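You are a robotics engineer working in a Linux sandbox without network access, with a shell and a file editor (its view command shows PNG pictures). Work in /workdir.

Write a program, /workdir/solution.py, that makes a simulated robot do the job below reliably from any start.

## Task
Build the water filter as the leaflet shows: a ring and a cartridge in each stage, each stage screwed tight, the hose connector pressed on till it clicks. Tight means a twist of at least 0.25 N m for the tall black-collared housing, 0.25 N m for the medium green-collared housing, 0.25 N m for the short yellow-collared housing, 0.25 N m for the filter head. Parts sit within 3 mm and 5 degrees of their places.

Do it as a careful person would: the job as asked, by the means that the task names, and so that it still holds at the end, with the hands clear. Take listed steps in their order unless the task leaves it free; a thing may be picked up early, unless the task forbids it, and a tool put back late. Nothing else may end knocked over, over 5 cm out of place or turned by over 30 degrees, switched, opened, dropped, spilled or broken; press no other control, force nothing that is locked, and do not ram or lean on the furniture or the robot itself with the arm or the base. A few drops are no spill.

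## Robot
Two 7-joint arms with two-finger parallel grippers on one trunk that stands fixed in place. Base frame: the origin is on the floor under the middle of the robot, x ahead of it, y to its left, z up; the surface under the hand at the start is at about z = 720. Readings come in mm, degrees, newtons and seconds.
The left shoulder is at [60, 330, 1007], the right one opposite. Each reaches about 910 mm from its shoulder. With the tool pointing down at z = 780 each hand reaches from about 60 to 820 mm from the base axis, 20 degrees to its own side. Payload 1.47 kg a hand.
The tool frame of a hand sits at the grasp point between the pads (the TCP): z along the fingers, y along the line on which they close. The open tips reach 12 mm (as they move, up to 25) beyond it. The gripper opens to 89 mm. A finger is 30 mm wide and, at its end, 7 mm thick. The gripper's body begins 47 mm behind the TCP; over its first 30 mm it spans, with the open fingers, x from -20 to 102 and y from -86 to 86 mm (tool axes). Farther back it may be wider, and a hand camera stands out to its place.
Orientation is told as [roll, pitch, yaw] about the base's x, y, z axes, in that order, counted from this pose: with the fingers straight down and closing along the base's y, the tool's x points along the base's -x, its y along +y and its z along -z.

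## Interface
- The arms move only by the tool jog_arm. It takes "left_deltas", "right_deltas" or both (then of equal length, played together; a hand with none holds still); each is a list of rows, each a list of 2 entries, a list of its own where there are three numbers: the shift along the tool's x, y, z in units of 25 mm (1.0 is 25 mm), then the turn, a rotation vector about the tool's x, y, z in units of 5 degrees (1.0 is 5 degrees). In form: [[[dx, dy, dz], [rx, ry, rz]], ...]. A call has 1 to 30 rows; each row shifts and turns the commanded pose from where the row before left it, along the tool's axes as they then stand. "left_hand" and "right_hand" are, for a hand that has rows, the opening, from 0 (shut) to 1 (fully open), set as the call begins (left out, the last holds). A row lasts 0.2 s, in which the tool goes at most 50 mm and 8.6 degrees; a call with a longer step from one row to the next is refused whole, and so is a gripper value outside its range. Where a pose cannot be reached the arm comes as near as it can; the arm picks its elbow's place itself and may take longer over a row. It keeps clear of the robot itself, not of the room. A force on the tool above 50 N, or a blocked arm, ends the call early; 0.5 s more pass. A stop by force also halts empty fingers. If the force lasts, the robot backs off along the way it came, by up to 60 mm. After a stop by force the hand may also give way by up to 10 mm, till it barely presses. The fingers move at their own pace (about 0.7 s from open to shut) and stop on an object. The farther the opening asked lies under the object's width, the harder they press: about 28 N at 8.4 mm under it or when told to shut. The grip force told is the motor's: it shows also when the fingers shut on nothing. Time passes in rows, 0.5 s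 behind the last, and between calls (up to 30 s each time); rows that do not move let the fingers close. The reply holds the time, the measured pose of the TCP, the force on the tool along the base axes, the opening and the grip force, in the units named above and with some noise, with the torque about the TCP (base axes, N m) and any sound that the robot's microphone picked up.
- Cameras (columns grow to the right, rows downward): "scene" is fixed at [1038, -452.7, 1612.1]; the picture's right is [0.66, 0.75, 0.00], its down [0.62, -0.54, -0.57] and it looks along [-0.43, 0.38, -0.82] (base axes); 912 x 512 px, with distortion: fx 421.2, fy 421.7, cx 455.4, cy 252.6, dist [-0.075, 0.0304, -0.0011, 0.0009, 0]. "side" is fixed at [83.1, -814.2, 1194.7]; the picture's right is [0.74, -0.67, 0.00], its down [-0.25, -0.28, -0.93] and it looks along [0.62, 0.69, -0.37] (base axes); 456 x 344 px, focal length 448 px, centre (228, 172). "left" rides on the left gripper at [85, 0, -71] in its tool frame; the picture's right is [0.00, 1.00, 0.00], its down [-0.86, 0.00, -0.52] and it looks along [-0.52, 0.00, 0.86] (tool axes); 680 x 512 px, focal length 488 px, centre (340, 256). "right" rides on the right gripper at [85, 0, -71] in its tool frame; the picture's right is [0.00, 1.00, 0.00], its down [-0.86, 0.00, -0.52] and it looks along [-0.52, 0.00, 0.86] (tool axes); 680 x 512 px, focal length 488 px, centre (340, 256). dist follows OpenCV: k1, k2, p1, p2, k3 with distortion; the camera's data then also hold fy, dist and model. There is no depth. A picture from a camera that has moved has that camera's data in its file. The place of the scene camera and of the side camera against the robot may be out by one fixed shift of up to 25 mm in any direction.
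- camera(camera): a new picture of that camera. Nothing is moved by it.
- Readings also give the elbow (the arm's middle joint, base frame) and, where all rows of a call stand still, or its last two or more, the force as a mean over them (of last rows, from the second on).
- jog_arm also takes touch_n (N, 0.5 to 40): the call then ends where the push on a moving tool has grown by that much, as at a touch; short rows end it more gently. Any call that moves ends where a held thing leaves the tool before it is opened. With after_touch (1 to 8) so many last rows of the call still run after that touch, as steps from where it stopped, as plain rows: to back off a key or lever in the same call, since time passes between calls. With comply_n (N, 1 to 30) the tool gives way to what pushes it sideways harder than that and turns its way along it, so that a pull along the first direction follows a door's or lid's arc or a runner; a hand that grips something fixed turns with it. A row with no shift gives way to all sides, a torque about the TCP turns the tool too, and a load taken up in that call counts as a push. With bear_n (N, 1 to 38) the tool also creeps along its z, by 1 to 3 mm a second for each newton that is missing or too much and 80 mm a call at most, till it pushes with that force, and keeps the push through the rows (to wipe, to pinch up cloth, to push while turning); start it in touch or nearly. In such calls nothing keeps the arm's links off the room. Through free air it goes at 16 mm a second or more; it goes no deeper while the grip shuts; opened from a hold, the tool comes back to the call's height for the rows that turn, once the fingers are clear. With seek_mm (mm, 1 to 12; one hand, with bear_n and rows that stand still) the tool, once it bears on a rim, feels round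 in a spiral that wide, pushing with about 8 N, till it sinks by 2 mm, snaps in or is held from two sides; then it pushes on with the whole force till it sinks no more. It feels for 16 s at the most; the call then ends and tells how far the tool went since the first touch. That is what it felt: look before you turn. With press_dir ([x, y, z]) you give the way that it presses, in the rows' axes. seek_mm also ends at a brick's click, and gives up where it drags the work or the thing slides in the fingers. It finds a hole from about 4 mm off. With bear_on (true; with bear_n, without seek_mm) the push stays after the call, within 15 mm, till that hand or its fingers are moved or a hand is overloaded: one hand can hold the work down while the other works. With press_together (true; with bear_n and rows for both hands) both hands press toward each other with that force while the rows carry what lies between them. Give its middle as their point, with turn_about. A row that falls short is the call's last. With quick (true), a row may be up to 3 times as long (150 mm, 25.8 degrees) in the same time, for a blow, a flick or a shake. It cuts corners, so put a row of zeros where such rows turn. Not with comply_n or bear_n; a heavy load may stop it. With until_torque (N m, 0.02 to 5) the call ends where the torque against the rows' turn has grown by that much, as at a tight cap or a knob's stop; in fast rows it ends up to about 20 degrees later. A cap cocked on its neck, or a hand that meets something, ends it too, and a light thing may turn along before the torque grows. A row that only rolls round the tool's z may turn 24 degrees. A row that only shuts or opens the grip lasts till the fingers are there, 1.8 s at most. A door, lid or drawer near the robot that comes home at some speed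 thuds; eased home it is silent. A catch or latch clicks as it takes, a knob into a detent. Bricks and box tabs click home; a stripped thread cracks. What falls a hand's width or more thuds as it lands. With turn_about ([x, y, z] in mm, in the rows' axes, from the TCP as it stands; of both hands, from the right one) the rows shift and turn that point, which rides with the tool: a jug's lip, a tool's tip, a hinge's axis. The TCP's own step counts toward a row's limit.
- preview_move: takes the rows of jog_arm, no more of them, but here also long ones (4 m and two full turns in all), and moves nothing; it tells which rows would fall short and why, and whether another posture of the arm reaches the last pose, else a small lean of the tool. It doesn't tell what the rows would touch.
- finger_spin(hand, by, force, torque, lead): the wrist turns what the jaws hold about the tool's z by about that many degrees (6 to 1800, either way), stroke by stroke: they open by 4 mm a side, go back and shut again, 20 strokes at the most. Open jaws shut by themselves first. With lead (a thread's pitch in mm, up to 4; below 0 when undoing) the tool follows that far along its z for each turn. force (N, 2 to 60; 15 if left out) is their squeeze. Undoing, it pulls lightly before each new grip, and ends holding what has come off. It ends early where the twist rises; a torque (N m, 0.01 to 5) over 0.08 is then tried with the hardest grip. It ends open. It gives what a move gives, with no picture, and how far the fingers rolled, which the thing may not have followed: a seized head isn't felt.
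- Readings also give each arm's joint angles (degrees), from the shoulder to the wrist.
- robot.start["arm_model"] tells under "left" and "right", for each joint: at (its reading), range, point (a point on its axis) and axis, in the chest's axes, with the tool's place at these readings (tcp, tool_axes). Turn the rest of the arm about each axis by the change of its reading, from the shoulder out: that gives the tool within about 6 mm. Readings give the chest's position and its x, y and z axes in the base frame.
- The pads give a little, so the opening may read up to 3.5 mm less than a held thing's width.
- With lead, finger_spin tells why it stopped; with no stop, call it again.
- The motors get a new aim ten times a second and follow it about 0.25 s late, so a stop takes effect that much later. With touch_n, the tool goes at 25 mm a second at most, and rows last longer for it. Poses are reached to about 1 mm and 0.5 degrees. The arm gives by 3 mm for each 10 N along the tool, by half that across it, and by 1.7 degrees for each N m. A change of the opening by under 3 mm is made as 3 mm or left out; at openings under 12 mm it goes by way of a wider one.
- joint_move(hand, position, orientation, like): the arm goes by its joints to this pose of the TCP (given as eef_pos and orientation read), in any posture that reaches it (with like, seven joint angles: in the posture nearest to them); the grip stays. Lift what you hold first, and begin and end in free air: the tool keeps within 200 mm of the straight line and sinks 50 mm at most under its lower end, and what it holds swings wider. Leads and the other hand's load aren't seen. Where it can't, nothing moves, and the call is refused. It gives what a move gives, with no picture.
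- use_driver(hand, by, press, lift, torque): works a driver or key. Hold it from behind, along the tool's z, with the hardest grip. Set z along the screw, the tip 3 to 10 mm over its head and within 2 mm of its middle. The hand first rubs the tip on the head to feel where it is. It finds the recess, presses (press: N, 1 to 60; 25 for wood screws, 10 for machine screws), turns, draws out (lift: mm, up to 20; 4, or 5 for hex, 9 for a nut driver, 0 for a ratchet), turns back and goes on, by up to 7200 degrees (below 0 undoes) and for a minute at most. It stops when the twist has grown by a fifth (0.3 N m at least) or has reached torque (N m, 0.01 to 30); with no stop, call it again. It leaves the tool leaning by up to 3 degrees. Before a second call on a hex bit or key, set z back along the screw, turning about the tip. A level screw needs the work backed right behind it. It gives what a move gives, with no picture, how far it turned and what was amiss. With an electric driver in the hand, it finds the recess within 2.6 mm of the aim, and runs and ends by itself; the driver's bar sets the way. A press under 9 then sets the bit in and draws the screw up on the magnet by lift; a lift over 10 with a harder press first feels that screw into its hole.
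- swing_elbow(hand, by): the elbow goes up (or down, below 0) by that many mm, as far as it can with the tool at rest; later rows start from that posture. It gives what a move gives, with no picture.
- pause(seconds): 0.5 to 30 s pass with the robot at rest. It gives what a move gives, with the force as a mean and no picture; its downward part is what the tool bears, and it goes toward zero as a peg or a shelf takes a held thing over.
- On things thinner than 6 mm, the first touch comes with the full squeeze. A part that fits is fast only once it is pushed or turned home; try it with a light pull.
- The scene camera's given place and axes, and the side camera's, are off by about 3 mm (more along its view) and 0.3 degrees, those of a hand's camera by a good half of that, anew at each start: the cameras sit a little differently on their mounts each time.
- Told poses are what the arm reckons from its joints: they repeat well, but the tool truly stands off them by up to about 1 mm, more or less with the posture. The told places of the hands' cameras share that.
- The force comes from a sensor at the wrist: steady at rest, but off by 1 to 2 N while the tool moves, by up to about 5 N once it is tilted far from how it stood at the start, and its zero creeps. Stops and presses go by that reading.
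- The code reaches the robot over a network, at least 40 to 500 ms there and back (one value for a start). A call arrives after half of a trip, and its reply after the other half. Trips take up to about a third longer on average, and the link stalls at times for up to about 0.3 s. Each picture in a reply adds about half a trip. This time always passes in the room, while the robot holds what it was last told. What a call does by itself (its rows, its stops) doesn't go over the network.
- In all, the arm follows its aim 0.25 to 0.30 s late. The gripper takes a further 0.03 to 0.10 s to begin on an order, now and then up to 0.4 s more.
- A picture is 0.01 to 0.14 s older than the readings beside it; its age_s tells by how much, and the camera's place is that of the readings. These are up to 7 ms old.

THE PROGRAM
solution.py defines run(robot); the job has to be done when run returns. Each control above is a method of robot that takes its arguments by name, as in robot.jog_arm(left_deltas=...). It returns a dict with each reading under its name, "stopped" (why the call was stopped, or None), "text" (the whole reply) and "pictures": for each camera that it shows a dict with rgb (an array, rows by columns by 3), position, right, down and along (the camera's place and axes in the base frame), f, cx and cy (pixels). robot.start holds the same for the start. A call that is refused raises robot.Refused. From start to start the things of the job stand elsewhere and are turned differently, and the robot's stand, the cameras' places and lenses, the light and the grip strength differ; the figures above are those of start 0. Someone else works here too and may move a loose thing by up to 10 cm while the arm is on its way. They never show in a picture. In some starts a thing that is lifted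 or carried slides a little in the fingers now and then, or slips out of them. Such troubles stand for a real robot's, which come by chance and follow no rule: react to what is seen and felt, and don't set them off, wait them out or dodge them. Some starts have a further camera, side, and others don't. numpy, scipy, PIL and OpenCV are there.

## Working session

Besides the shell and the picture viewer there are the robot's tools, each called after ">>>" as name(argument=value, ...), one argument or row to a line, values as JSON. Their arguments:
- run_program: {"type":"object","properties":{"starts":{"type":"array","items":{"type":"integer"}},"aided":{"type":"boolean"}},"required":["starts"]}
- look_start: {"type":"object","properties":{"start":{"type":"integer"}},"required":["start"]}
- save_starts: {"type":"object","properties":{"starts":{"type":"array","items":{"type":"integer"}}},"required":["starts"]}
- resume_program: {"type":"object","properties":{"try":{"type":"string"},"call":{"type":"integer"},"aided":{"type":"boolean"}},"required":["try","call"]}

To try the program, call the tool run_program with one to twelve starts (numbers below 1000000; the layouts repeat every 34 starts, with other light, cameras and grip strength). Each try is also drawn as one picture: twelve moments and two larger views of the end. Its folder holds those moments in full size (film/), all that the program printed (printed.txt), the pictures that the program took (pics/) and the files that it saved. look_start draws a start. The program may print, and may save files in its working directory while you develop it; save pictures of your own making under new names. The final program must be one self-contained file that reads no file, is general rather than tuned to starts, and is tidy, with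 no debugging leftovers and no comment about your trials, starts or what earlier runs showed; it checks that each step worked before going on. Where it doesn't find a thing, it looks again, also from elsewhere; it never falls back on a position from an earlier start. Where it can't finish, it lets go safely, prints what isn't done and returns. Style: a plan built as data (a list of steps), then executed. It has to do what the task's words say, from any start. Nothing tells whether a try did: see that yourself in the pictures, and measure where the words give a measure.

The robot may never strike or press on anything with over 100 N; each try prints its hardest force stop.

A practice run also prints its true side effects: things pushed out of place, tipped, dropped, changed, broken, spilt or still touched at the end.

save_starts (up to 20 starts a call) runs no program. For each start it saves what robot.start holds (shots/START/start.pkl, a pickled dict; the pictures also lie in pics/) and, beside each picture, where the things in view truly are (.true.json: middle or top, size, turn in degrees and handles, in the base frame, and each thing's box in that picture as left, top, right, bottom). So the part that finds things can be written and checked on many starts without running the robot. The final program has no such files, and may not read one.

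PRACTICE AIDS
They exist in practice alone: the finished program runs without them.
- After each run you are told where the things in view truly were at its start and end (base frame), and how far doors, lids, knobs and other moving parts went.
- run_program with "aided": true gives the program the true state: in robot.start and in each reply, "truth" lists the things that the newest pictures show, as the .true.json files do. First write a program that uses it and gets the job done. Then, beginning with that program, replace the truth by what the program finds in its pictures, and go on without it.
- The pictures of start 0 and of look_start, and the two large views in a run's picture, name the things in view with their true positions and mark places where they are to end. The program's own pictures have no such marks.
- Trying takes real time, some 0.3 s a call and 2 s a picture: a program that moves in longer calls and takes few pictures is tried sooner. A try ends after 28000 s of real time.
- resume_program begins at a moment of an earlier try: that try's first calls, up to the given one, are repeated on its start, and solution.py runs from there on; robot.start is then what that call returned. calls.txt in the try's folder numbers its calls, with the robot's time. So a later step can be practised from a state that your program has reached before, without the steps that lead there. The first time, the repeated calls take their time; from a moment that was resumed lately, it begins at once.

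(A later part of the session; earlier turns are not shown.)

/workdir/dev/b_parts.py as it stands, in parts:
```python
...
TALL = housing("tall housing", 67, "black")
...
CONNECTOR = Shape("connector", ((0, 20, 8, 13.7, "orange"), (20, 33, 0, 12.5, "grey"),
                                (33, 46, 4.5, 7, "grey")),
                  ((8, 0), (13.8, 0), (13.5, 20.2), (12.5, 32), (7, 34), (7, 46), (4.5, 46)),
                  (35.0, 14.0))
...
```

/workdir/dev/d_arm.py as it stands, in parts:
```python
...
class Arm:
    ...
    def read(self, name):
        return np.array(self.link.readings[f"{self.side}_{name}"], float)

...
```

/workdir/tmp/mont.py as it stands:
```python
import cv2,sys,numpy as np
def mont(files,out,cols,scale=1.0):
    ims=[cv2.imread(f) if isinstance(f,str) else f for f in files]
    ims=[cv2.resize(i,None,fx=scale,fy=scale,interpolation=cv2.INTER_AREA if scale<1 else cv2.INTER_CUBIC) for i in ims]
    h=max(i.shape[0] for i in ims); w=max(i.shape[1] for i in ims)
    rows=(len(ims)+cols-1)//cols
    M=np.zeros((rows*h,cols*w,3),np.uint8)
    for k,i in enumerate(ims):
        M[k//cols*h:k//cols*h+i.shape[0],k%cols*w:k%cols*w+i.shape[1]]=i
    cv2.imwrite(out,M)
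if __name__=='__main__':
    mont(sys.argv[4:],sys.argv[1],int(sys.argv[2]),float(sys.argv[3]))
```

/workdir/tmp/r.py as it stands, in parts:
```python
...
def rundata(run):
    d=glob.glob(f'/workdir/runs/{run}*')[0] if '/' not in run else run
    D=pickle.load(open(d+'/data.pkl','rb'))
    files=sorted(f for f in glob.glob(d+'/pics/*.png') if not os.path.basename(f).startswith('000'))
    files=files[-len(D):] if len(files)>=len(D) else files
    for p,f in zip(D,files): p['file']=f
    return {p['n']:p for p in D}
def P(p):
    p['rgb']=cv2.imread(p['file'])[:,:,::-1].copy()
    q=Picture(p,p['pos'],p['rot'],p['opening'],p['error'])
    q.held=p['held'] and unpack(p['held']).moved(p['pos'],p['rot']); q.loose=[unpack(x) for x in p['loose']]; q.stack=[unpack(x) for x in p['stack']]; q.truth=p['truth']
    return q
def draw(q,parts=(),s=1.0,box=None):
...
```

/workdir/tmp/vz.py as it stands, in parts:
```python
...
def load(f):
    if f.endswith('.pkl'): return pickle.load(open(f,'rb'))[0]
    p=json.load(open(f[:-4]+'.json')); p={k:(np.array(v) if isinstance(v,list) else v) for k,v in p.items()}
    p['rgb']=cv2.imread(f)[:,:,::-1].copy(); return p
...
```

```bash
cd /workdir; grep -h -E "twists|screwed|yaws|quick|slow" runs/017_start{0,8,17}/printed.txt | cut -c1-230
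```

```text
 178  384   yaws [('filt', -105.0), ('tall', -125.0)]
 187  406     quick J7 -165.1 z 858.4 w 42.3 twist 0.04 [-2.5 -1.   2.4] False
 194  425     quick J7 -164.9 z 857.3 w 42.0 twist 0.05 [-1.1  0.5  2.8] False
 200  442     quick J7 -164.7 z 855.9 w 42.3 twist 0.01 [-0.5  0.6  2.9] False
 214  473     slow J7 74.6 z 853.5 twist 0.05 [-0.8  0.7 22. ] False
 221  484     slow J7 52.5 z 853.2 twist -0.10 [-3.3  1.9 23.4] True
 225  491     twists 0.00 0.40 0.29 0.42 0.73 [-3.9  2.4 23.3] z 853.2
 238  512   screwed twist 0.73 [ 0.  -0.8  0.8] [('filt', -105.0), ('tall', -134.0)]
 329  680   yaws [('filt', -105.0), ('tall', -134.0), ('medi', -140.0)]
 335  697     quick J7 -167.3 z 907.0 w 41.7 twist 0.05 [-0.6  1.   2.3] False
 342  716     quick J7 -167.3 z 905.6 w 42.3 twist 0.06 [-1.   0.7  2.8] False
 349  735     quick J7 -167.7 z 904.0 w 42.0 twist 0.06 [-0.7  1.2  2.6] False
 362  764     slow J7 74.8 z 902.7 twist 0.04 [-0.1  0.2 22.9] False
 369  776     slow J7 56.9 z 902.7 twist 0.02 [ 0.   0.2 22.5] True
 374  784     twists 0.00 0.29 0.38 0.39 0.53 0.46 [-0.4 -0.8 22.2] z 902.7
 386  804   screwed twist 0.46 [0.1 0.8 1.8] [('filt', -105.0), ('tall', -136.0), ('medi', -150.0)]
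 476  969   yaws [('filt', -105.0), ('tall', -136.0), ('medi', -150.0), ('shor', -152.0)]
 485  991     quick J7 -167.6 z 948.4 w 42.3 twist 0.05 [-0.3  1.   2.8] False
 492 1010     quick J7 -167.2 z 947.2 w 42.0 twist 0.03 [-0.8  0.7  2.4] False
 499 1028     quick J7 -167.9 z 945.4 w 42.3 twist 0.04 [-0.7  0.3  2.5] False
 514 1060     slow J7 75.5 z 944.2 twist 0.05 [-0.5 -1.4 20.6] False
 519 1069     slow J7 58.6 z 944.2 twist -0.02 [-1.2  1.2 19.7] True
 527 1082     twists 0.00 0.21 0.28 0.36 0.35 0.39 0.41 0.46 0.55 [-1.8  0.2 19.4] z 944.1
 540 1102   screwed twist 0.55 [0.  0.8 1.8] [('filt', -105.0), ('tall', -137.0), ('medi', -154.0), ('shor', -164.0)]
 628 1266   yaws [('filt', -105.0), ('tall', -137.0), ('medi', -154.0), ('shor', -164.0), ('filt', -140.0)]
 637 1288     quick J7 -167.4 z 964.1 w 52.4 twist 0.04 [0.  1.1 2.3] False
 644 1307     quick J7 -167.3 z 962.1 w 52.9 twist 0.04 [-0.4  0.3  3. ] False
 651 1326     quick J7 -168.2 z 961.3 w 52.9 twist 0.04 [-0.8  1.9  2.9] False
 664 1355     slow J7 76.1 z 955.1 twist 0.01 [-1.4  1.1 12.7] False
 669 1363     slow J7 64.2 z 955.0 twist 0.00 [-0.7  0.3 11.5] True
 679 1379     twists 0.00 0.18 0.23 0.30 0.31 0.33 0.36 0.38 0.41 0.49 0.49 [-1.4  0.9 11.4] z 954.8
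 690 1397   screwed twist 0.49 [0.  1.2 2.3] [('filt', -105.0), ('tall', -138.0), ('medi', -157.0), ('shor', -171.0), ('filt', -152.0)]
 177  387   yaws [('filt', -13.0), ('tall', -131.0)]
 184  407     quick J7 -158.7 z 858.1 w 41.9 twist 0.05 [-0.6  0.9  2.4] False
 191  426     quick J7 -157.2 z 857.0 w 41.5 twist 0.04 [-2.1  0.4  2.9] False
 197  443     quick J7 -156.3 z 855.7 w 41.9 twist 0.03 [-1.7 -0.7  2.3] False
 211  475     slow J7 67.3 z 853.3 twist 0.00 [-1.   0.4 21.1] False
 218  488     slow J7 32.0 z 853.0 twist 0.00 [-0.9  2.3 21. ] True
 221  494     twists 0.00 0.16 -0.12 0.61 [-3.1 -0.1 22. ] z 853.1
 234  516   screwed twist 0.61 [ 0.9 -0.5  0.9] [('filt', -13.0), ('tall', -141.0)]
 327  693   yaws [('filt', -13.0), ('tall', -141.0), ('medi', -91.0)]
 336  715     quick J7 -161.6 z 907.8 w 41.5 twist 0.03 [-2.2  0.3  4.4] False
 343  734     quick J7 -159.4 z 906.8 w 42.5 twist 0.03 [-0.2  0.8  2.6] False
 350  753     quick J7 -155.3 z 906.1 w 42.5 twist 0.04 [-0.1  0.5  2.6] False
 364  784     slow J7 64.0 z 902.5 twist 0.03 [ 0.  -1.3 19.4] False
 370  795     slow J7 33.5 z 902.4 twist -0.04 [-0.8  0.2 20.1] True
 374  802     twists 0.00 0.26 0.29 0.45 0.58 [-1.8  0.2 19.8] z 902.4
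 387  824   screwed twist 0.58 [-0.1  1.2  1.9] [('filt', -13.0), ('tall', -142.0), ('medi', -99.0)]
 476  994   yaws [('filt', -14.0), ('tall', -142.0), ('medi', -99.0), ('shor', 54.0)]
 483 1014     quick J7 -168.0 z 948.0 w 42.5 twist 0.04 [0.1 0.1 2.5] False
 490 1033     quick J7 -167.8 z 946.3 w 42.5 twist 0.01 [-1.7 -1.2  2.4] False
 497 1052     quick J7 -167.2 z 945.1 w 41.9 twist 0.04 [-0.3  0.   2.5] False
 512 1085     slow J7 76.4 z 943.9 twist 0.02 [ 0.6 -1.4 19.6] False
 519 1097     slow J7 60.8 z 943.9 twist -0.02 [-1.3  0.2 20.6] True
 528 1112     twists 0.00 0.20 0.28 0.32 0.34 0.41 0.40 0.42 0.52 0.50 [ 0.5 -1.9 19.4] z 943.9
 541 1133   screwed twist 0.50 [0.1 1.9 2.4] [('filt', -14.0), ('tall', -143.0), ('medi', -104.0), ('shor', 41.0)]
 665 1366   yaws [('filt', -14.0), ('tall', -143.0), ('medi', -104.0), ('shor', 41.0), ('filt', 17.0)]
 673 1386     quick J7 -167.7 z 963.5 w 52.7 twist 0.05 [1.4 1.4 2.1] False
 680 1406     quick J7 -167.8 z 961.9 w 52.4 twist 0.05 [-1.9 -2.   1.8] False
 686 1423     quick J7 -167.6 z 960.8 w 52.7 twist 0.05 [-0.9  0.9  4.5] False
 701 1455     slow J7 75.9 z 955.6 twist -0.01 [ 1.7  0.2 11.3] False
 707 1465     slow J7 65.1 z 955.4 twist 0.00 [ 0.  -0.7 10.5] True
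 722 1489     twists 0.00 0.17 0.23 0.30 0.27 0.34 0.36 0.34 0.39 0.35 0.39 0.45 0.41 0.41 0.55 0.44 [ 0.4 -1.3  8.2] z 954.3
 734 1508   screwed twist 0.44 [-0.1  1.6  2.1] [('filt', -14.0), ('tall', -145.0), ('medi', -108.0), ('shor', 33.0), ('filt', 3.0)]
 201  380   yaws [('filt', -112.0), ('tall', -54.0)]
 210  399     quick J7 -166.9 z 858.7 w 42.4 twist 0.03 [-3.5  2.2  6.2] False
 217  417     quick J7 -166.6 z 857.1 w 42.0 twist 0.03 [-1.3  0.3  2.3] False
 224  434     quick J7 -166.1 z 855.3 w 42.0 twist -0.03 [-1.8  0.5  2.4] False
 242  466     slow J7 76.3 z 854.8 twist -0.03 [-2.2 -0.2 19.7] False
 249  477     slow J7 46.9 z 854.6 twist -0.06 [ 0.1  0.4 17.6] True
 253  484     twists 0.00 0.12 0.23 0.16 0.81 [-4.1  3.3 21.4] z 854.8
 266  502   screwed twist 0.81 [-0.6  0.1  1.2] [('filt', -112.0), ('tall', -64.0)]
 355  640   yaws [('filt', -112.0), ('tall', -64.0), ('medi', -143.0)]
 364  660     quick J7 -167.1 z 908.4 w 42.4 twist 0.03 [-2.8  1.7  4.4] False
 370  676     quick J7 -167.7 z 907.2 w 42.0 twist 0.03 [-2.   1.5  2.4] False
 377  694     quick J7 -167.3 z 906.2 w 42.4 twist 0.03 [-2.2  0.6  2.4] False
 395  726     slow J7 75.9 z 904.3 twist 0.01 [-1.1 -0.3 20.4] False
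 401  734     slow J7 60.4 z 904.2 twist -0.04 [-1.6  1.2 19.8] True
 407  743     twists 0.00 0.17 0.23 0.27 0.40 0.53 0.52 [-1.5  0.3 19.7] z 904.2
 420  761   screwed twist 0.52 [0.1 0.4 1.5] [('filt', -113.0), ('tall', -66.0), ('medi', -153.0)]
 509  900   yaws [('filt', -113.0), ('tall', -66.0), ('medi', -153.0), ('shor', -144.0)]
 518  919     quick J7 -166.5 z 949.7 w 42.4 twist 0.03 [-1.2  0.2  4.4] False
 525  937     quick J7 -166.5 z 948.6 w 41.6 twist 0.04 [-3.   1.4  3.8] False
 532  955     quick J7 -166.6 z 947.2 w 42.4 twist 0.03 [-1.5  0.8  1.9] False
 548  987     slow J7 74.6 z 945.8 twist -0.05 [-0.7 -0.1 18.5] False
 555  996     slow J7 57.9 z 945.7 twist 0.00 [-3.3  0.  19.4] True
 561 1005     twists 0.00 0.14 0.21 0.30 0.33 0.44 0.49 [-2.9  1.5 19.2] z 945.7
 574 1023   screwed twist 0.49 [-0.1  1.6  2.8] [('filt', -113.0), ('tall', -66.0), ('medi', -156.0), ('shor', -154.0)]
 695 1217   yaws [('filt', -113.0), ('tall', -66.0), ('medi', -156.0), ('shor', -154.0), ('filt', -176.0)]
 703 1235     quick J7 -165.9 z 964.8 w 52.8 twist 0.01 [-2.1  2.5  5.3] False
 710 1253     quick J7 -166.4 z 964.0 w 52.8 twist 0.02 [-2.2  0.8  3.1] False
 716 1269     quick J7 -166.3 z 962.6 w 52.8 twist 0.00 [-2.   0.3  1.9] False
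 731 1298     slow J7 75.3 z 955.5 twist 0.03 [-1.1 -0.8 11.1] False
 736 1305     slow J7 61.1 z 955.3 twist 0.00 [-1.6  0.3 11.4] True
 752 1326     twists 0.00 0.19 0.25 0.29 0.32 0.36 0.33 0.40 0.35 0.39 0.41 0.35 0.42 0.35 0.38 0.34 0.28 [-1.2  0.7  9.1] z 954.2
 763 1341   screwed twist 0.39 [-0.2  1.1  2.3] [('filt', -113.0), ('tall', -67.0), ('medi', -160.0), ('shor', -162.0), ('filt', 171.0)]
```

```bash
cd /workdir; grep -h -E "lower" runs/017_start{0,8,17,20,13}/printed.txt | cut -c1-100 | awk '{printf "%s | ", $0; if (NR%3==0) print ""}'; echo; grep -B8 -A3 "caught" runs/017_start{8,17,20}/printed.txt -h | cut -c1-200
```

```text
  40  115   lower [0.1 0.2 3.4] F [  0.2   0.2 -14.9] |   88  219   lower [-0.4 -0.  -0.6] F [ 0.1  0.1 -0.1] |  117  271   lower [0.1 0.6 0.1] F [-0.3 -0.2 -0.1] | 
 145  326   lower [-0.   0.4  0.9] F [ 4.2 -1.6  2.5] |  168  370   lower [-0.3  0.1  1.2] F [-3.   0.1  1.4] |  260  555   lower [0.1 0.1 0. ] F [-0.6 -0.2 -0.1] | 
 288  605   lower [0.2 0.2 0.7] F [ 0.  -0.1  0.1] |  319  665   lower [0.  0.1 1.7] F [ 0.2 -0.1  0.4] |  409  849   lower [ 0.3 -0.1  0.2] F [-0.8  0.1  0. ] | 
 437  898   lower [0.5 0.  1.1] F [-0.7  0.1  0.3] |  466  955   lower [-0.3  0.7  2. ] F [-0.6  3.   1.3] |  562 1146   lower [0.5 0.3 0. ] F [-0.7  0.1  0. ] | 
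 590 1197   lower [0.1 0.1 1.1] F [-0.3 -0.1  0.3] |  618 1252   lower [0.2 0.5 2.9] F [1.6 2.  0.4] |  713 1448   lower [-0.6  0.1  0.6] F [-0.6 -0.2  0.3] | 
 734 1489   lower [ 0.7 -0.3  0.9] F [ 0.4 -3.8  0.7] |  756 1528   lower [ 0.1  0.1 14.2] F [-0.5  0.6  0.3] |  809 1621   lower [ 0.9 -0.3 18.3] F [0.  0.  0.4] | 
 858 1703   lower [ 0.2  0.  17.3] F [-0.1 -0.3  1.1] |   40  103   lower [-0.1  0.  -2.1] F [  0.4   0.  -17.4] |   87  207   lower [-0.1  0.5 -0.5] F [-0.2 -0.1  0. ] | 
 115  264   lower [-0.4 -0.3  0.1] F [ 0.4  0.1 -0.3] |  139  314   lower [0.6 0.3 0.3] F [-0.3 -0.3  0.2] |  167  372   lower [-0.2 -0.3  0.8] F [0.4 0.1 0.1] | 
 257  562   lower [-0.2  0.2 -0.5] F [-0.4 -0.1  0.3] |  288  623   lower [0.  0.1 0.2] F [ 0.6 -0.3 -0.3] |  317  678   lower [-0.1  0.1  1.5] F [ 0.4 -0.4 -0.3] | 
 408  867   lower [0.2 0.5 0.4] F [-0.7  0.   0.1] |  437  924   lower [ 0.2 -0.3  0.8] F [ 0.6 -0.4  0.2] |  466  980   lower [-0.3  0.2  1.9] F [-0.4  0.1  0.2] | 
 564 1179   lower [ 0.1  0.3 -0. ] F [-0.6  0.   0.5] |  591 1230   lower [-0.5  0.1 -0.2] F [-0.8  0.1  0.5] |  615 1274   lower [0.5 0.5 7.7] F [-0.7 -0.1  0.2] | 
 625 1292   lower [-0.5  0.3  1.5] F [-0.7 -0.2  0.3] |  655 1351   lower [-0.  -0.2  2.6] F [ 0.8 -0.4  0. ] |  756 1554   lower [0.1 0.8 0.3] F [-0.7 -0.4  0.7] | 
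 780 1599   lower [ 0.   0.1 10.2] F [-0.8  0.3 -5.6] |  836 1700   lower [-0.  -0.1  8.1] F [ 1.4 -2.5 -0.6] |   39  105   lower [0.2 0.1 0.7] F [ -0.4   1.7 -14.6] | 
  88  196   lower [ 0.8 -0.4  0.5] F [0.2 0.2 0. ] |  115  237   lower [-0.2  0.   0.2] F [-0.2  0.1  0.2] |  143  285   lower [0.6 0.1 0.3] F [-0.6  0.   0. ] | 
 167  328   lower [ 0.7 -0.1  0.8] F [-0.2 -1.   1.7] |  191  368   lower [-0.8  0.6  1.7] F [-3.4  2.   0.7] |  289  540   lower [ 0.5 -0.4 -0.5] F [-0.1  0.2 -0.2] | 
 316  580   lower [0.2 0.6 0.7] F [0.3 0.4 0.5] |  345  629   lower [0.2 0.5 1.7] F [-0.7  0.2 -0.3] |  443  800   lower [-0.  -0.3 -0.4] F [-0.4  0.5 -0.4] | 
 471  841   lower [ 0.2 -0.1  1. ] F [ 2.2 -0.3  0.1] |  499  888   lower [0.  0.8 2.6] F [-0.8 -0.2 -0.4] |  595 1059   lower [ 0.7  0.6 -0. ] F [-0.5  0.8 -0.2] | 
 622 1105   lower [ 0.4  0.1 -0. ] F [-0.3  0.4  0.1] |  645 1141   lower [0.1 0.4 1.2] F [-0.1  0.5  0.2] |  675 1191   lower [ 0.3 -0.1  7.5] F [-0.8 -0.8 -0.3] | 
 685 1205   lower [0.3 0.8 2.7] F [-1.1 -0.7 -0.2] |  785 1383   lower [0.6 0.5 0.8] F [-0.5  0.2  0.3] |  808 1421   lower [-0.2 -0.8  1.1] F [-0.7  0.2  0.6] | 
 832 1458   lower [0.4 0.7 7.6] F [ 1.4  2.7 -0.6] |   40  118   lower [ 0.5  0.3 -2.3] F [ -1.1  -0.2 -15.4] |   87  225   lower [ 0.3 -0.2  0.1] F [ 0.  -0.1  0.4] | 
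 115  277   lower [0.2 0.3 0. ] F [ 0.2 -0.8  0.4] |  157  360   lower [0.2 0.7 0.7] F [ 0.2  0.1 -0.6] |  181  406   lower [-0.3 -0.   1. ] F [-0.6  0.1  0.2] | 
 275  606   lower [-0.1 -0.1 -0.4] F [-0.5 -0.5  1. ] |  303  658   lower [-0.3  0.7  0.7] F [-0.5 -0.5  0.9] |  332  717   lower [-0.4  0.   2.1] F [0.2 0.6 0. ] | 
 360  768   lower [-0.5  0.6  1.6] F [-1.7  2.5  0.9] |  451  960   lower [ 0.1 -0.3 -0.4] F [ 0.  -0.1  0.6] |  479 1012   lower [ 0.2 -0.   1.1] F [-0.6 -0.1  0.7] | 
 506 1068   lower [-0.8  0.5  1.8] F [-2.3  2.6  0.5] |  601 1265   lower [-0.1  0.8 -0.1] F [-0.1 -0.4  0.8] |  629 1318   lower [-0.2  0.1  1.3] F [ 0.2 -0.2  1.1] | 
 657 1375   lower [0.2 0.4 4.4] F [-0.2  0.3 -0.3] |  668 1395   lower [-0.5  0.6  2.4] F [-1.7  2.3  1. ] |   39  105   lower [-0.5  1.2 -0.6] F [ -1.3   1.1 -14.5] | 
  86  194   lower [ 0.2 -0.4 -0.3] F [0.  0.  0.2] |  113  237   lower [0.8 0.6 0.6] F [0.  0.1 0.3] |  136  271   lower [ 0.1 -0.3 -0.2] F [ 0.1 -0.4  0.1] | 
 164  320   lower [ 0.6 -0.6  0.2] F [0.  0.2 0.1] |  187  357   lower [ 0.2 -0.3  1. ] F [ 2.2 -0.5  2.4] |  211  397   lower [-0.  -0.4  1.3] F [-1.4 -1.9  0.1] | 
 307  569   lower [-0.1  0.4 -0.1] F [-0.3  0.2 -0.2] |  334  610   lower [-0.2  0.2  0.1] F [ 0.  -0.1  0.1] |  362  659   lower [ 0.6 -0.2  1.5] F [0.5 0.  0.2] | 
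 459  831   lower [-0.4  0.2 -0. ] F [-0.2  0.2  0.1] |  485  870   lower [0.7 0.  0.8] F [-0.3  0.   0.4] |  513  919   lower [-0.6  0.2  1.9] F [-1.5 -1.9  0.3] | 
 627 1114   lower [0.1 0.1 0.2] F [-0.2  0.4  1.3] |  656 1160   lower [ 0.4 -0.   1. ] F [-0.4  0.2  0.4] |  685 1209   lower [-0.5  0.5  2.2] F [0.8 0.  0.1] | 
 783 1383   lower [-0.4  0.5 -1.9] F [-0.5  0.6  0.5] |  825 1456   lower [ 1.1 -0.5  1.3] F [0.  0.5 0.6] |  846 1489   lower [ 1.  -0.2 13.8] F [-0.6  0.1  0.8] | 

 597 1239   seen mesh [ 505 -128  730] t2 s0.73 err[ 0.1 -0.2 -0.3] T0 [0.7 0.7] moved 0.3
 597 1239   grasp right top cost 0.1 lean 0 w 32 [0. 0. 1.]
 602 1247   last mesh [ 505 -128  730] t2 s0.65 err[-0.2 -0.2 -0.3] T0 moved 0.3
 605 1254   grip w 31.9 of 32.0 short -0.7 touched 0 [-0.6  0.   0.3]
 607 1256   hold mesh [ 505 -128  758] t1 s0.73 err[-0.3  0.4 -0.2] T0 exp mesh [ 505 -128  758] t2 s0.73 err[-0.3  0.2 -0.3] T0 d [ 0.2  0.1 -0.1] ang 1.2
 609 1262   hold mesh [496  60 958] t1 s0.73 err[0.1 0.5 0.6] T1 exp mesh [496  59 958] t0 s0.73 err[0.1 0.4 0.6] T1 d [ 0.   0.1 -0.1] ang 0.4
 609 1262   track 0.79 [-0.3  0.2] shor [457  71 906] t0 s0.00 err[ 0.2  0.6 -1.5] T0
 615 1274   lower [0.5 0.5 7.7] F [-0.7 -0.1  0.2]
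put mesh cartridge: the mesh cartridge caught on the rim
 617 1278 STEP put mesh cartridge
 619 1280   hold mesh [496  60 957] t0 s0.74 err[-0.5  0.3 -0.2] T1 exp mesh [495  60 957] t0 s0.73 err[-0.5  0.4 -0.4] T1 d [-0.  -0.1 -0.1] ang 0.0
 619 1280   track 0.79 [ 0.  -0.1] shor [457  70 906] t0 s0.00 err[ 0.3  0.5 -1.5] T0
--
 656 1160   seen head [564 258 748] t0 s0.90 err[ 1.1 -0.2  0.9] T0 [0.9 0.9] moved 2.6
 656 1160   grasp left top cost 0.0 lean 0 w 53 [0. 0. 1.]
 661 1166   last head [564 258 748] t0 s0.87 err[ 0.8 -0.   0.9] T0 moved 0.3
 664 1172   grip w 52.4 of 53.2 short -1.2 touched 0 [-1.  -0.7  2.2]
 666 1174   hold head [563 259 775] t0 s0.75 err[0.4 0.7 1.2] T0 exp head [564 258 775] t0 s0.90 err[0.8 0.4 1. ] T0 d [ 0.5 -0.1 -0.2] ang 0.1
 668 1180   hold head [402  29 981] t0 s0.80 err[0.4 0.8 0.9] T1 exp head [402  29 981] t0 s0.75 err[0.4 0.6 0.8] T1 d [ 0.2 -0.  -0.1] ang 0.2
 668 1180   track 0.75 [1.2 0.6] shor [410  69 906] t0 s0.00 err[ 0.5 -0.8 -1.5] T0
 675 1191   lower [ 0.3 -0.1  7.5] F [-0.8 -0.8 -0.3]
put head: the head caught on the rim
 677 1194 STEP put head
 679 1196   hold head [404  30 978] t3 s0.80 err[ 0.2 -0.2  1.1] T3 exp head [404  30 982] t0 s0.80 err[ 0.2 -0.2  5.2] T3 d [-0.  -0.   4.1] ang 2.5
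 679 1196   track 0.78 [ 0.4 -0.2] shor [410  69 906] t0 s0.00 err[ 0.9 -0.9 -1.5] T0
--
 640 1340   seen head [553 196 748] t0 s0.85 err[1.  0.6 0.9] T0 [0.9 0.9] moved 3.7
 640 1340   grasp left top cost 0.1 lean 0 w 53 [0. 0. 1.]
 644 1346   last head [553 196 748] t0 s0.81 err[0.9 0.5 0.9] T0 moved 0.2
 647 1354   grip w 52.5 of 53.2 short 0.3 touched 0 [-0.1  0.2 -0.2]
 649 1356   hold head [553 196 775] t1 s0.73 err[ 1.4 -0.1  0.3] T0 exp head [553 196 775] t0 s0.85 err[ 1.  -0.1  0.4] T0 d [-0.2  0.3  0.2] ang 0.2
 651 1362   hold head [392  -4 982] t0 s0.81 err[0.7 0.2 1. ] T0 exp head [392  -4 982] t0 s0.73 err[ 0.9 -0.2  1.2] T0 d [ 0.3 -0.3  0.1] ang 0.3
 651 1362   track 0.83 [ 0.2 -0.4] shor [400  35 906] t0 s0.00 err[ 0.8 -0.7 -1.5] T0
 657 1375   lower [0.2 0.4 4.4] F [-0.2  0.3 -0.3]
put head: the head caught on the rim
 659 1379 STEP put head
 661 1381   hold head [393  -5 985] t1 s0.81 err[1.  0.2 1. ] T0 exp head [393  -5 985] t0 s0.81 err[1.  0.1 0.9] T0 d [ 0.  0. -0.] ang 0.7
 661 1381   track 0.78 [-0.   0.3] shor [400  36 906] t0 s0.00 err[ 0.7 -0.3 -1.5] T0
```

```bash
cd /workdir; grep -B9 -A6 -E "met something|does not sit|did not close" runs/017_start20/printed.txt -h | cut -c1-220
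```

```text
 121  287   seen carb [403  37 801] t1 s0.99 err[ 0.7  0.5 -0.1] T0 [0.8 0.9] moved 1.0
 121  287   track 0.80 [0.2 0.2] foot [402  37 752] t0 s0.00 err[ 0.2 -0.1  0.5] T0
 121  287   seat off [ 0.4  0.5 -0.1]
 121  287   track 0.84 [0.  0.2] foot [402  37 752] t0 s0.00 err[0.3 0.1 0.5] T0
 121  287 STEP put tall housing
 122  293   park [ 5.8  0.4 -4.8 -0.4 -2.4  0.2  2.1]
 126  300   seen tall [712 275 753] t90 s0.84 err[0.9 0.5 2.5] T90 [0.9 0.9] moved 4.1
 126  300   grasp left side cost 3.2 lean 50 w 55 [0. 0. 1.]
 131  308   last tall [712 274 753] t90 s0.71 err[0.6 0.5 2.5] T90 moved 0.2
put tall housing: the fingers met something on their way to the tall housing
 136  320 STEP put tall housing
 140  325   seen tall [713 274 753] t90 s0.86 err[0.8 0.2 1. ] T90 [0.9 0.9] moved 1.1
 140  325   grasp left side cost 3.3 lean 50 w 55 [0. 0. 1.]
 145  333   last tall [713 274 753] t90 s0.75 err[0.7 0.1 1. ] T90 moved 0.2
 148  341   grip w 54.4 of 55.0 short -0.7 touched 0 [0.  0.1 0.1]
 150  343   hold tall [713 274 781] t90 s0.56 err[ 0.9 -0.1  2.3] T90 exp tall [713 274 781] t90 s0.86 err[ 0.6 -0.2  2.3] T90 d [0.1 0.2 0.1] ang 0.5
--
 319  688   last medi [683 189 755] t1 s0.86 err[0.3 0.1 1.8] T0 moved 0.6
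 322  696   grip w 42.4 of 42.4 short -0.3 touched 0 [0.2 0.4 0. ]
 324  698   hold medi [684 190 782] t1 s0.78 err[0.6 0.9 0.9] T0 exp medi [683 190 782] t0 s0.66 err[0.5 0.6 1. ] T0 d [0.1 0.3 0.2] ang 0.6
 326  704   hold medi [394  -1 920] t1 s0.87 err[0.9 0.7 0.7] T1 exp medi [394  -2 920] t0 s0.78 err[1.  0.4 1.1] T1 d [ 0.3 -0.2  0.3] ang 0.5
 326  704   track 0.84 [0.2 0.4] tall [402  37 808] t0 s0.00 err[ 1.   0.8 -0.5] T0
 332  717   lower [-0.4  0.   2.1] F [0.2 0.6 0. ]
 338  726   seen medi [401  35 868] t5 s0.51 err[-0.2 -1.4  0.2] T0 [0.7 0.7] moved 2.6
 338  726   track 0.64 [ 0.4 -0.9] tall [402  36 808] t0 s0.00 err[ 1.4 -0.1 -0.5] T0
 338  726   seat off [-1.6 -1.3  0.7]
put medium housing: the medium housing does not sit in its place
 340  731 STEP put medium housing
 344  736   seen medi [402  36 869] t0 s0.53 err[0.8 0.4 0.6] T0 [0.8 0.8] moved 2.1
 344  736   grasp left top cost 0.0 lean 0 w 42 [0. 0. 1.]
 347  742   last medi [401  36 869] t0 s0.87 err[ 0.4 -0.   0.6] T0 moved 0.5
 350  749   grip w 42.4 of 42.4 short -0.6 touched 0 [-1.   0.8  1.7]
 352  752   hold medi [402  36 897] t1 s0.82 err[ 1.1 -0.4  0.6] T1 exp medi [402  36 896] t0 s0.53 err[ 0.8 -0.3  0.1] T1 d [ 0.   0.3 -0.5] ang 0.8
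--
 720 1514     slow J7 62.4 z 955.6 twist -0.02 [-1.1  0.5 11. ] True
 736 1541     twists 0.00 0.19 0.25 0.26 0.29 0.26 0.29 0.23 0.25 0.26 0.29 0.29 0.38 0.38 0.38 0.45 0.42 [-0.4 -0.3  7.4] z 953.9
 748 1561   seen head [400  36 947] t1 s0.91 err[ 0.5  0.2 -0. ] T0 [0.9 0.9] moved 2.2
 748 1561   screwed twist 0.42 [0.1 1.2 2. ] [('filt', -106.0), ('tall', 57.0), ('medi', -159.0), ('shor', -104.0), ('filt', 58.0)]
 748 1561 STEP press connector
 749 1568   park [-3.2 -0.3  2.6  0.2  1.2  0.3 -1.1]
 753 1575   seen conn [ 797 -245  733] t99 s0.62 err[ 0.5 -0.5  0.1] T98 [0.7 0.7] moved 7.0
 753 1575   grasp right side cost 4.9 lean 10 w 25 [-0.3  1.   0. ]
 758 1584   last conn [ 798 -246  733] t99 s0.63 err[ 0.5 -0.7  0.1] T98 moved 0.2
press connector: the fingers met something on their way to the connector
 763 1595 STEP press connector
 767 1602   seen conn [ 797 -245  734] t98 s0.66 err[ 0.1 -0.2  1.3] T98 [0.7 0.7] moved 1.3
 767 1602   grasp right side cost 4.2 lean 10 w 25 [-0.3  0.9  0. ]
 772 1611   last conn [ 797 -245  734] t98 s0.65 err[-0.   0.   1.3] T98 moved 0.2
 776 1620   grip w 27.5 of 25.0 short 1.8 touched 1 [ 0.  -0.8  1.2]
press connector: the fingers did not close on the connector
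 779 1626 STEP press connector
 783 1632   seen conn [ 798 -245  734] t98 s0.66 err[-0.1  0.4  1.1] T98 [0.7 0.7] moved 1.1
 783 1632   grasp right side cost 4.5 lean 10 w 25 [-0.3  0.9  0. ]
 786 1638   last conn [ 798 -244  734] t98 s0.64 err[0.2 0.7 1.1] T98 moved 0.4
press connector: the fingers met something on their way to the connector
 792 1654   park [-2.4 -0.1  2.   0.2  0.9 -0.  -1. ]
Not done: press connector
                                                                                                                                                                                                                            
```

```bash
cd /workdir; cat > tmp/v1.py <<'E'
exec(open('tmp/r.py').read())
D=rundata('017_start20')
print(sorted(D)[-16:])
ims=[]
for n in (751,753,758,772,786,131):
    if n in D:
        q=P(D[n]); c=[p for p in q.loose if p.shape is (CONNECTOR if n>200 else TALL)]
        ims.append(draw(q,c,1.0))
        print(n,q.pos,[ (t['name'],t['centre'],t.get('tilt'),t.get('yaw')) for t in q.truth if 'conn' in t['name'] or 'leaf' in t['name']])
mont(ims,'tmp/o.png',3)
E
python3 tmp/v1.py; sed -n '/STEP put tall/,/grip/p' runs/017_start20/printed.txt | head -30 | cut -c1-200; sed -n 128,137p runs/017_start20/calls.txt | cut -c1-250;  sed -n 756,790p runs/017_start20/calls.txt | cut -c1-200
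```

```text
[661, 672, 674, 676, 678, 746, 748, 751, 753, 758, 765, 767, 772, 781, 783, 786]
751 [ 724.2 -261.4  845.6] [('hose connector', [797.0, -245.0, 733.0], 98, -165.0), ('leaflet', [908.0, -336.0, 853.0], 0, -91.0)]
753 [ 779.3 -240.8  830.9] [('hose connector', [797.0, -245.0, 733.0], 98, -165.0), ('leaflet', [908.0, -336.0, 853.0], 0, -91.0)]
758 [ 786.8 -239.2  782.2] [('hose connector', [797.0, -245.0, 733.0], 98, -165.0), ('leaflet', [908.0, -336.0, 853.0], 0, -91.0)]
772 [ 785.2 -238.8  782.3] [('hose connector', [797.0, -245.0, 733.0], 98, -165.0), ('leaflet', [908.0, -336.0, 853.0], 0, -92.0)]
786 [ 786.6 -238.5  782.5] [('hose connector', [798.0, -245.0, 733.0], 98, -166.0), ('leaflet', [909.0, -336.0, 853.0], 0, -92.0)]
131 [708.2 238.6 787.4] [('hose connector', [797.0, -245.0, 733.0], 98, -165.0)]
 121  287 STEP put tall housing
 122  293   park [ 5.8  0.4 -4.8 -0.4 -2.4  0.2  2.1]
 126  300   seen tall [712 275 753] t90 s0.84 err[0.9 0.5 2.5] T90 [0.9 0.9] moved 4.1
 126  300   grasp left side cost 3.2 lean 50 w 55 [0. 0. 1.]
 131  308   last tall [712 274 753] t90 s0.71 err[0.6 0.5 2.5] T90 moved 0.2
put tall housing: the fingers met something on their way to the tall housing
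 136  320 STEP put tall housing
 140  325   seen tall [713 274 753] t90 s0.86 err[0.8 0.2 1. ] T90 [0.9 0.9] moved 1.1
 140  325   grasp left side cost 3.3 lean 50 w 55 [0. 0. 1.]
 145  333   last tall [713 274 753] t90 s0.75 err[0.7 0.1 1. ] T90 moved 0.2
 148  341   grip w 54.4 of 55.0 short -0.7 touched 0 [0.  0.1 0.1]
128 305.4 s jog_arm
129 306.9 s jog_arm
130 308.4 s jog_arm
131 308.8 s camera
132 311.9 s jog_arm
133 314.2 s jog_arm
134 315.8 s jog_arm
135 317.3 s jog_arm
136 319.6 s jog_arm
137 322.2 s jog_arm
756 1582.8 s jog_arm
757 1584.3 s jog_arm
758 1584.7 s camera
759 1587.9 s jog_arm
760 1589.6 s jog_arm
761 1591.1 s jog_arm
762 1592.7 s jog_arm
763 1595.1 s jog_arm
764 1599.0 s jog_arm
765 1599.3 s camera
766 1601.8 s jog_arm
767 1602.3 s camera
768 1606.1 s jog_arm
769 1608.0 s jog_arm
770 1609.5 s jog_arm
771 1611.0 s jog_arm
772 1611.4 s camera
773 1614.6 s jog_arm
774 1616.7 s jog_arm
775 1618.3 s jog_arm
776 1620.0 s jog_arm
777 1621.7 s jog_arm
778 1623.2 s jog_arm
779 1625.5 s jog_arm
780 1629.3 s jog_arm
781 1629.7 s camera
782 1632.2 s jog_arm
783 1632.6 s camera
784 1636.3 s jog_arm
785 1638.2 s jog_arm
786 1638.6 s camera
787 1641.8 s jog_arm
788 1643.7 s jog_arm
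789 1645.1 s jog_arm
790 1646.6 s jog_arm
```

View /workdir/tmp/o.png

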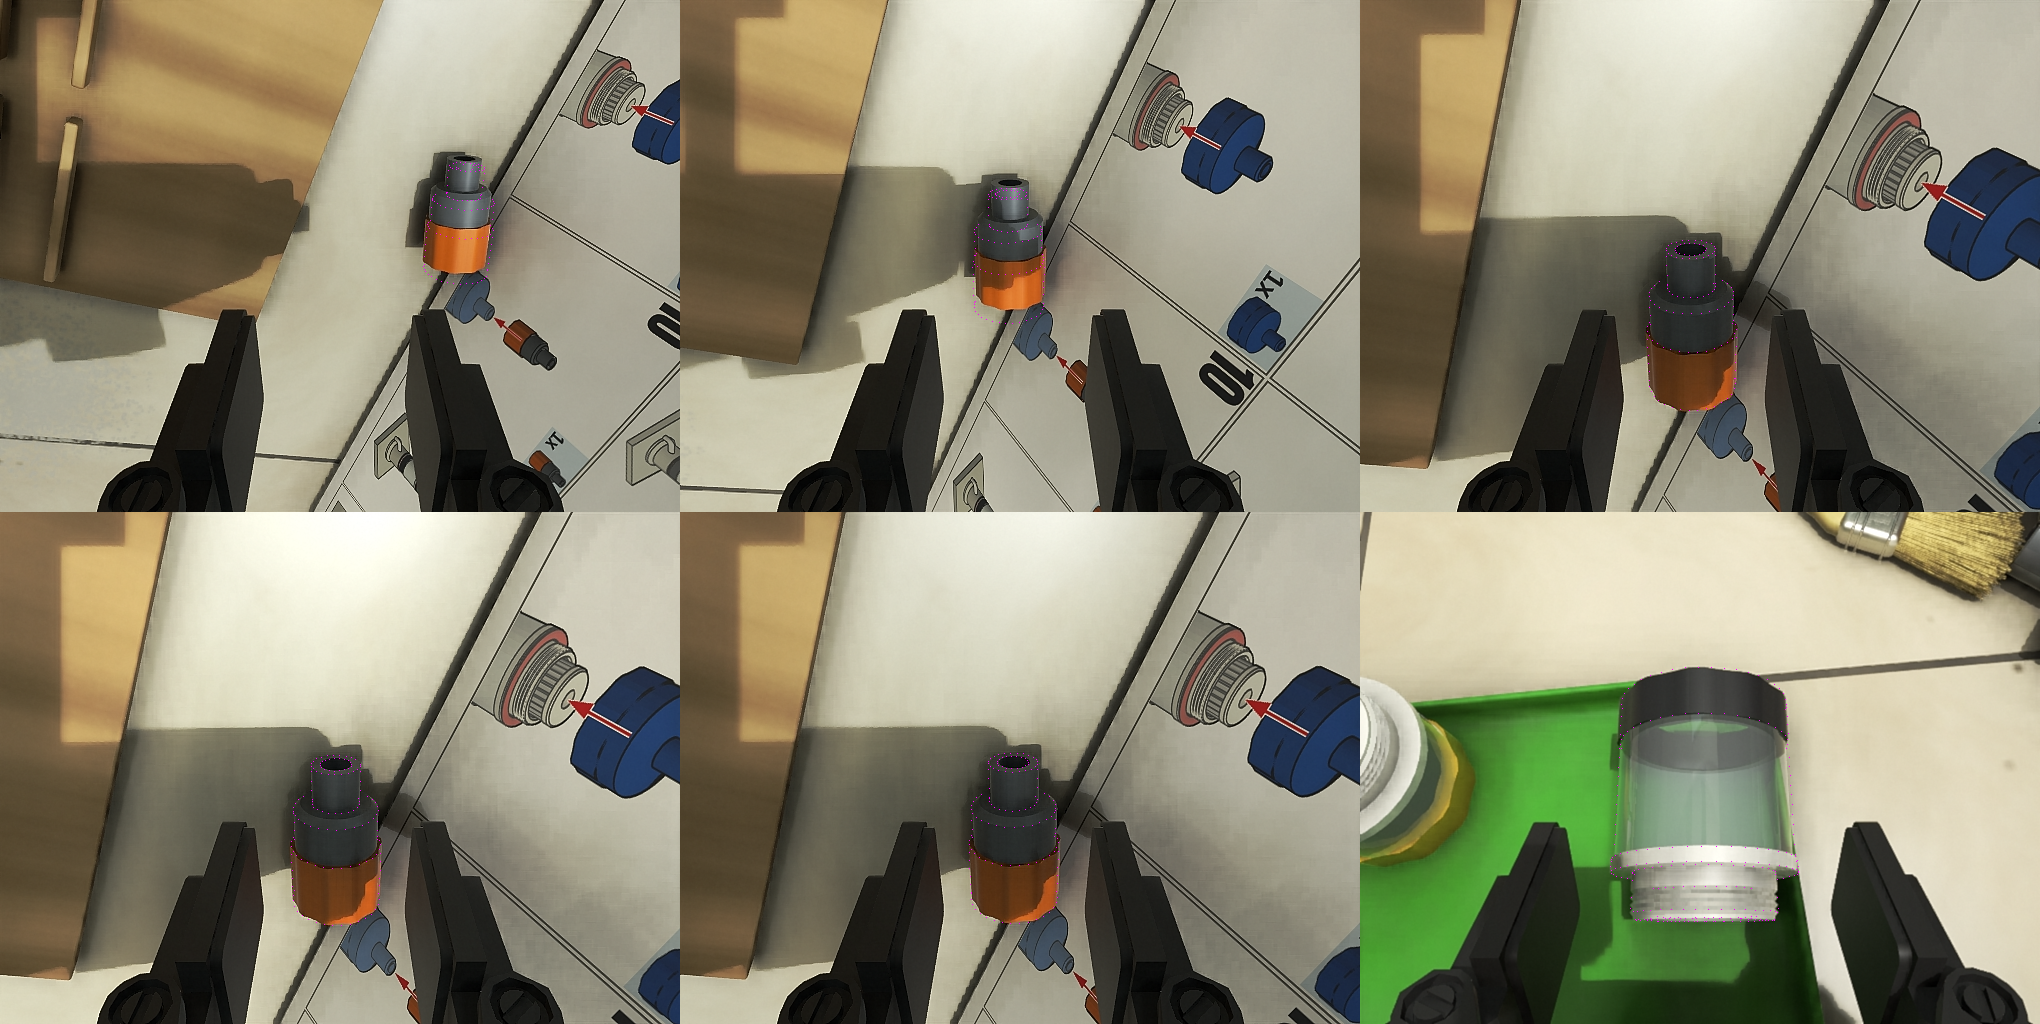

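```bash
cd /workdir; cat tmp/mock.py; python3 - <<'E'
import json,glob
for s in (20,8):
  for f in glob.glob(f'shots/{s}/**/*scene.true.json',recursive=True):
    d=json.load(open(f)); d=d['things'] if isinstance(d,dict) and 'things' in d else d
    for t in (d if isinstance(d,list) else d.values()):
        print(t) if isinstance(t,dict) and t['name'] not in ('sealing ring',) and s==20 else None
E
```

```text
"""kinematic stand-in: checks logic, row limits, reach, clearance. usage: mock.py S..."""
import sys,glob,json,pickle,time,io,contextlib,traceback,numpy as np
src=''.join(open(f).read() for f in sorted(glob.glob('/workdir/dev/[a-g]_*.py')))+open('/workdir/dev/z_dbg.py').read()
exec(compile(src,'SRC','exec'),globals())
def tpart(t):
    sh=NAMES[t['name']]; a=turn(UP,t['yaw'])@turn([1,0,0],t['tilt'])@UP; c=np.array(t['centre'],float)
    if t['tilt']==0: c[2]=t['foot_top_z'][0]+sh.height/2
    return Part(sh,c-a*sh.height/2,a,0.8)
class Mock:
    class Refused(Exception): pass
    def __init__(m,s):
        m.start=S=pickle.load(open(f'/workdir/shots/{s}/start.pkl','rb')); T={}
        for f in glob.glob(f'/workdir/shots/{s}/pics/*.true.json'):
            j=json.load(open(f)); j=j if isinstance(j,list) else j['things']
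            for t in j:
                if t['name'] in NAMES: T[t['name'],tuple(t['centre'])]=t
        m.parts=[tpart(t) for t in T.values()]; m.r={k:v for k,v in S.items() if k!='pictures'}; m.r.update(stopped=None,text='')
        m.ch={h:Chain(S,h) for h in('left','right')}; m.pose={}; m.turned=0; m.calls=0; m.notes=[]; m.z0=None
    def put(m,h,pos,rot,j):
        m.pose[h]=pos,rot; m.r[h+'_eef_pos']=pos.copy(); m.r[h+'_orientation']=Rotation.from_matrix(rot@FINGERS_DOWN).as_euler('xyz',degrees=True); m.r[h+'_joint angles']=j
    def joint_move(m,hand,position,orientation,like):
        m.put(hand,np.array(position),Rotation.from_euler('xyz',orientation,degrees=True).as_matrix()@FINGERS_DOWN,np.array(like)); m.r['time_s']+=4; return dict(m.r)
    def camera(m,camera):
        m.r['time_s']+=.5; return {'pictures':{camera:dict(m.start['pictures'][camera])}}
    def jog_arm(m,**k):
        h='left' if 'left_deltas' in k else 'right'; rows=np.array(k[h+'_deltas'],float); assert 1<=len(rows)<=30,len(rows)
        b=DBG['b']; m.r['stopped']=None; fr=sys._getframe(); names=[]
        while fr: names.append(fr.f_code.co_name); fr=fr.f_back
        scr='screw' in names
        if h+'_hand' in k:
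            w=k[h+'_hand']*89
            if 'take' in names and 'approach' not in names and w<m.r[h+'_width']: w+=10
            if scr and w==0: w=b.room.stack[-1].shape.hold[1]; m.z0=m.pose[h][0][2]
            else: m.z0=None
            m.r[h+'_width']=w
        pos,rot=m.pose[h]; j=m.r[h+'_joint angles']
        if not scr: m.turned=0
        for sh,tw in rows:
            assert length(sh)<=2.0001,sh; pure=length(tw[:2])<1e-6
            assert length(tw)*5<=(24 if pure else 8.6),tw
            pos,rot=pos+25*rot@sh,rot@turn(tw,5*length(tw)); m.r['time_s']+=.2
            if length(sh)+length(tw)>0:
                j2=m.ch[h].follow(j,pos,rot)
                if j2 is None or abs(j2[6])>178: m.notes.append('reach %s %s z%s j%s %s %s'%(h,pos.round(),rot[:,2].round(1),j.round(),j2 is not None,[n for n in names[4:7]]))
                if j2 is not None: j=j2
                if b.room and not scr and ('travel' in names or 'hover' in names and 'travel' not in names):
                    cl=np.vstack(hand_points(round(m.r[h+'_width'])))[::3]@rot.T+pos
                    if b.room.gap(cl)<1 or cl[:,2].min()<722: m.notes.append('near %.0f %s %s'%(b.room.gap(cl),pos.round(),names[3:8]))
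            if scr and m.z0:
                m.turned+=tw[2]*5
                if 'until_torque' in k and m.turned>1080: m.r['stopped']='torque'; m.turned=1080; break
        m.r[h+'_ft_torque']=[0,0,max(m.turned-1080,0)*.1 if m.z0 else 0]
        f=0
        if scr and m.z0 and 'tighten' in names: f=(m.z0-pos[2])/.42
        if 'press' in names and 'fetch' not in names and b.held: f=max(b.seat(CONNECTOR).base[2]+3-b.held.moved(pos,rot).base[2],0)/.42
        m.r[h+'_contact_force']=[0,0,f]
        m.put(h,pos,rot,j); m.r['time_s']+=.7; m.calls+=1
        return dict(m.r)
def align(part,*a,**k): return replace(part,score=0.8)
def fit(part,*a,**k): return replace(part,score=0.8)
def identify(shapes,*a): return [p for p in M.parts if p.shape in shapes]
def mount_error(*a): return np.zeros(6)
def end_log(): pass
TRIES=1
for s in [int(a) for a in sys.argv[1:] if a!='v']:
    M=Mock(s); out=io.StringIO(); t0=time.time()
    with contextlib.redirect_stdout(out):
        try: run(M)
        except Exception: print(traceback.format_exc()[-900:])
    L=out.getvalue().splitlines()
    print(s,'t %.0f calls %d cpu %.0f'%(M.r['time_s'],M.calls,time.time()-t0),'side:',[l.split()[4:10:5] for l in L if 'grasp' in l and ' side ' in l].__len__(),'|',*[l[:150] for l in L if not l[:4].strip().isdigit()][:14],sep=' ')
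    for n in M.notes[:3]: print('    ',len(M.notes),n)
    if 'v' in sys.argv: print('\n'.join(l[:170] for l in L if 'grasp' in l and ' side ' in l or 'set down' in l))
{'name': 'filter foot', 'centre': [632.0, 34.0, 752.0], 'size': [140.0, 130.0, 65.0], 'yaw': -82.0, 'tilt': 0, 'foot_top_z': [720.0, 785.0], 'box': [451, 283, 556, 378]}
{'name': 'carbon cartridge', 'centre': [692.0, -118.0, 753.0], 'size': [32.0, 32.0, 48.0], 'yaw': 67.0, 'tilt': 0, 'foot_top_z': [729.0, 776.0], 'box': [403, 285, 423, 314]}
{'name': 'zeolite cartridge', 'centre': [627.0, -129.0, 749.0], 'size': [32.0, 32.0, 40.0], 'yaw': -92.0, 'tilt': 0, 'foot_top_z': [729.0, 768.0], 'box': [421, 259, 440, 286]}
{'name': 'felt cartridge', 'centre': [557.0, -127.0, 745.0], 'size': [32.0, 32.0, 32.0], 'yaw': -92.0, 'tilt': 0, 'foot_top_z': [729.0, 760.0], 'box': [447, 238, 464, 261]}
{'name': 'mesh cartridge', 'centre': [702.0, -207.0, 739.0], 'size': [32.0, 32.0, 20.0], 'yaw': -92.0, 'tilt': 0, 'foot_top_z': [729.0, 748.0], 'box': [363, 272, 381, 293]}
{'name': 'tall black-collared housing', 'centre': [711.0, 274.0, 751.0], 'size': [55.0, 55.0, 67.0], 'yaw': 16.0, 'tilt': 90, 'foot_top_z': [724.0, 779.0], 'box': [583, 416, 639, 471]}
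{'name': 'medium green-collared housing', 'centre': [683.0, 183.0, 753.0], 'size': [55.0, 55.0, 59.0], 'yaw': -89.0, 'tilt': 0, 'foot_top_z': [724.0, 783.0], 'box': [546, 373, 586, 417]}
{'name': 'short yellow-collared housing', 'centre': [600.0, 298.0, 749.0], 'size': [55.0, 55.0, 51.0], 'yaw': -33.0, 'tilt': 0, 'foot_top_z': [724.0, 775.0], 'box': [632, 375, 674, 417]}
{'name': 'filter head', 'centre': [552.0, 195.0, 747.0], 'size': [55.0, 55.0, 46.0], 'yaw': 122.0, 'tilt': 0, 'foot_top_z': [724.0, 770.0], 'box': [592, 325, 627, 359]}
{'name': 'hose connector', 'centre': [797.0, -245.0, 733.0], 'size': [28.0, 28.0, 46.0], 'yaw': -165.0, 'tilt': 98, 'foot_top_z': [712.0, 755.0], 'box': [305, 298, 335, 318]}
{'name': 'green housing tray', 'centre': [631.0, 229.0, 728.0], 'size': [200.0, 220.0, 16.0], 'yaw': -89.0, 'tilt': 0, 'foot_top_z': [720.0, 736.0], 'box': [519, 312, 687, 481]}
{'name': 'cartridge board', 'centre': [624.0, -209.0, 728.0], 'size': [230.0, 220.0, 17.0], 'yaw': -92.0, 'tilt': 0, 'foot_top_z': [720.0, 737.0], 'box': [315, 195, 483, 334]}
```

```bash
cd /workdir; cat > tmp/leaf.py <<'E'
import json,glob,numpy as np
def things(s):
    T={}
    for f in glob.glob(f'/workdir/shots/{s}/pics/*.true.json'):
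        j=json.load(open(f)); j=j if isinstance(j,list) else j['things']
        for t in j: T[t['name'],tuple(t['centre'])]=t
    return list(T.values())
if __name__=='__main__':
  for s in range(34):
    T=things(s)
    L=[t for t in T if t['name']=='leaflet']; C=[t for t in T if t['name']=='hose connector']
    print(s,[(t['centre'],t['size'],t['yaw'],t['foot_top_z']) for t in L],[(t['centre'],t['yaw'],t['tilt']) for t in C])
E
python3 tmp/leaf.py | sed 's/\.0//g'
```

```text
0 [] [([794, -342, 734], 138, 90)]
1 [] [([697, -172, 743], -79, 90)]
2 [] [([719, -196, 743], 82, 90)]
3 [] [([777, -253, 734], 156, 90)]
4 [] [([779, -359, 734], 103, 90)]
5 [] [([732, -122, 743], 116, 90)]
6 [] [([708, -328, 752], -90, 0)]
7 [] [([758, -206, 743], 105, 90)]
8 [] [([797, -109, 739], -49, 76)]
9 [] [([833, -391, 734], 163, 90)]
10 [] [([777, -292, 743], 43, 90)]
11 [] [([779, -292, 743], -155, 90)]
12 [] [([715, -213, 743], -70, 90)]
13 [] [([750, -123, 743], -171, 90)]
14 [] [([767, -259, 743], -176, 90)]
15 [] [([753, -212, 743], -71, 90)]
16 [] [([711, -290, 752], -91, 0)]
17 [] [([773, -200, 734], -33, 92)]
18 [] [([871, -225, 734], -29, 90)]
19 [] [([753, -343, 735], 71, 88)]
20 [] [([797, -245, 733], -165, 98)]
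21 [] [([787, -311, 743], 69, 90)]
22 [] [([732, -358, 743], 21, 90)]
23 [] [([781, -319, 734], -147, 90)]
24 [] [([740, -241, 743], 38, 90)]
25 [] [([778, -254, 734], -91, 90)]
26 [] [([658, -370, 734], 45, 90)]
27 [] [([802, -241, 734], -173, 90)]
28 [] [([737, -184, 743], 26, 90)]
29 [] [([848, -188, 734], -153, 90)]
30 [] [([754, -198, 743], 159, 90)]
31 [] [([789, -120, 743], 40, 90)]
32 [] [([701, -243, 752], -90, 0)]
33 [] [([808, -211, 733], 178, 97)]
```

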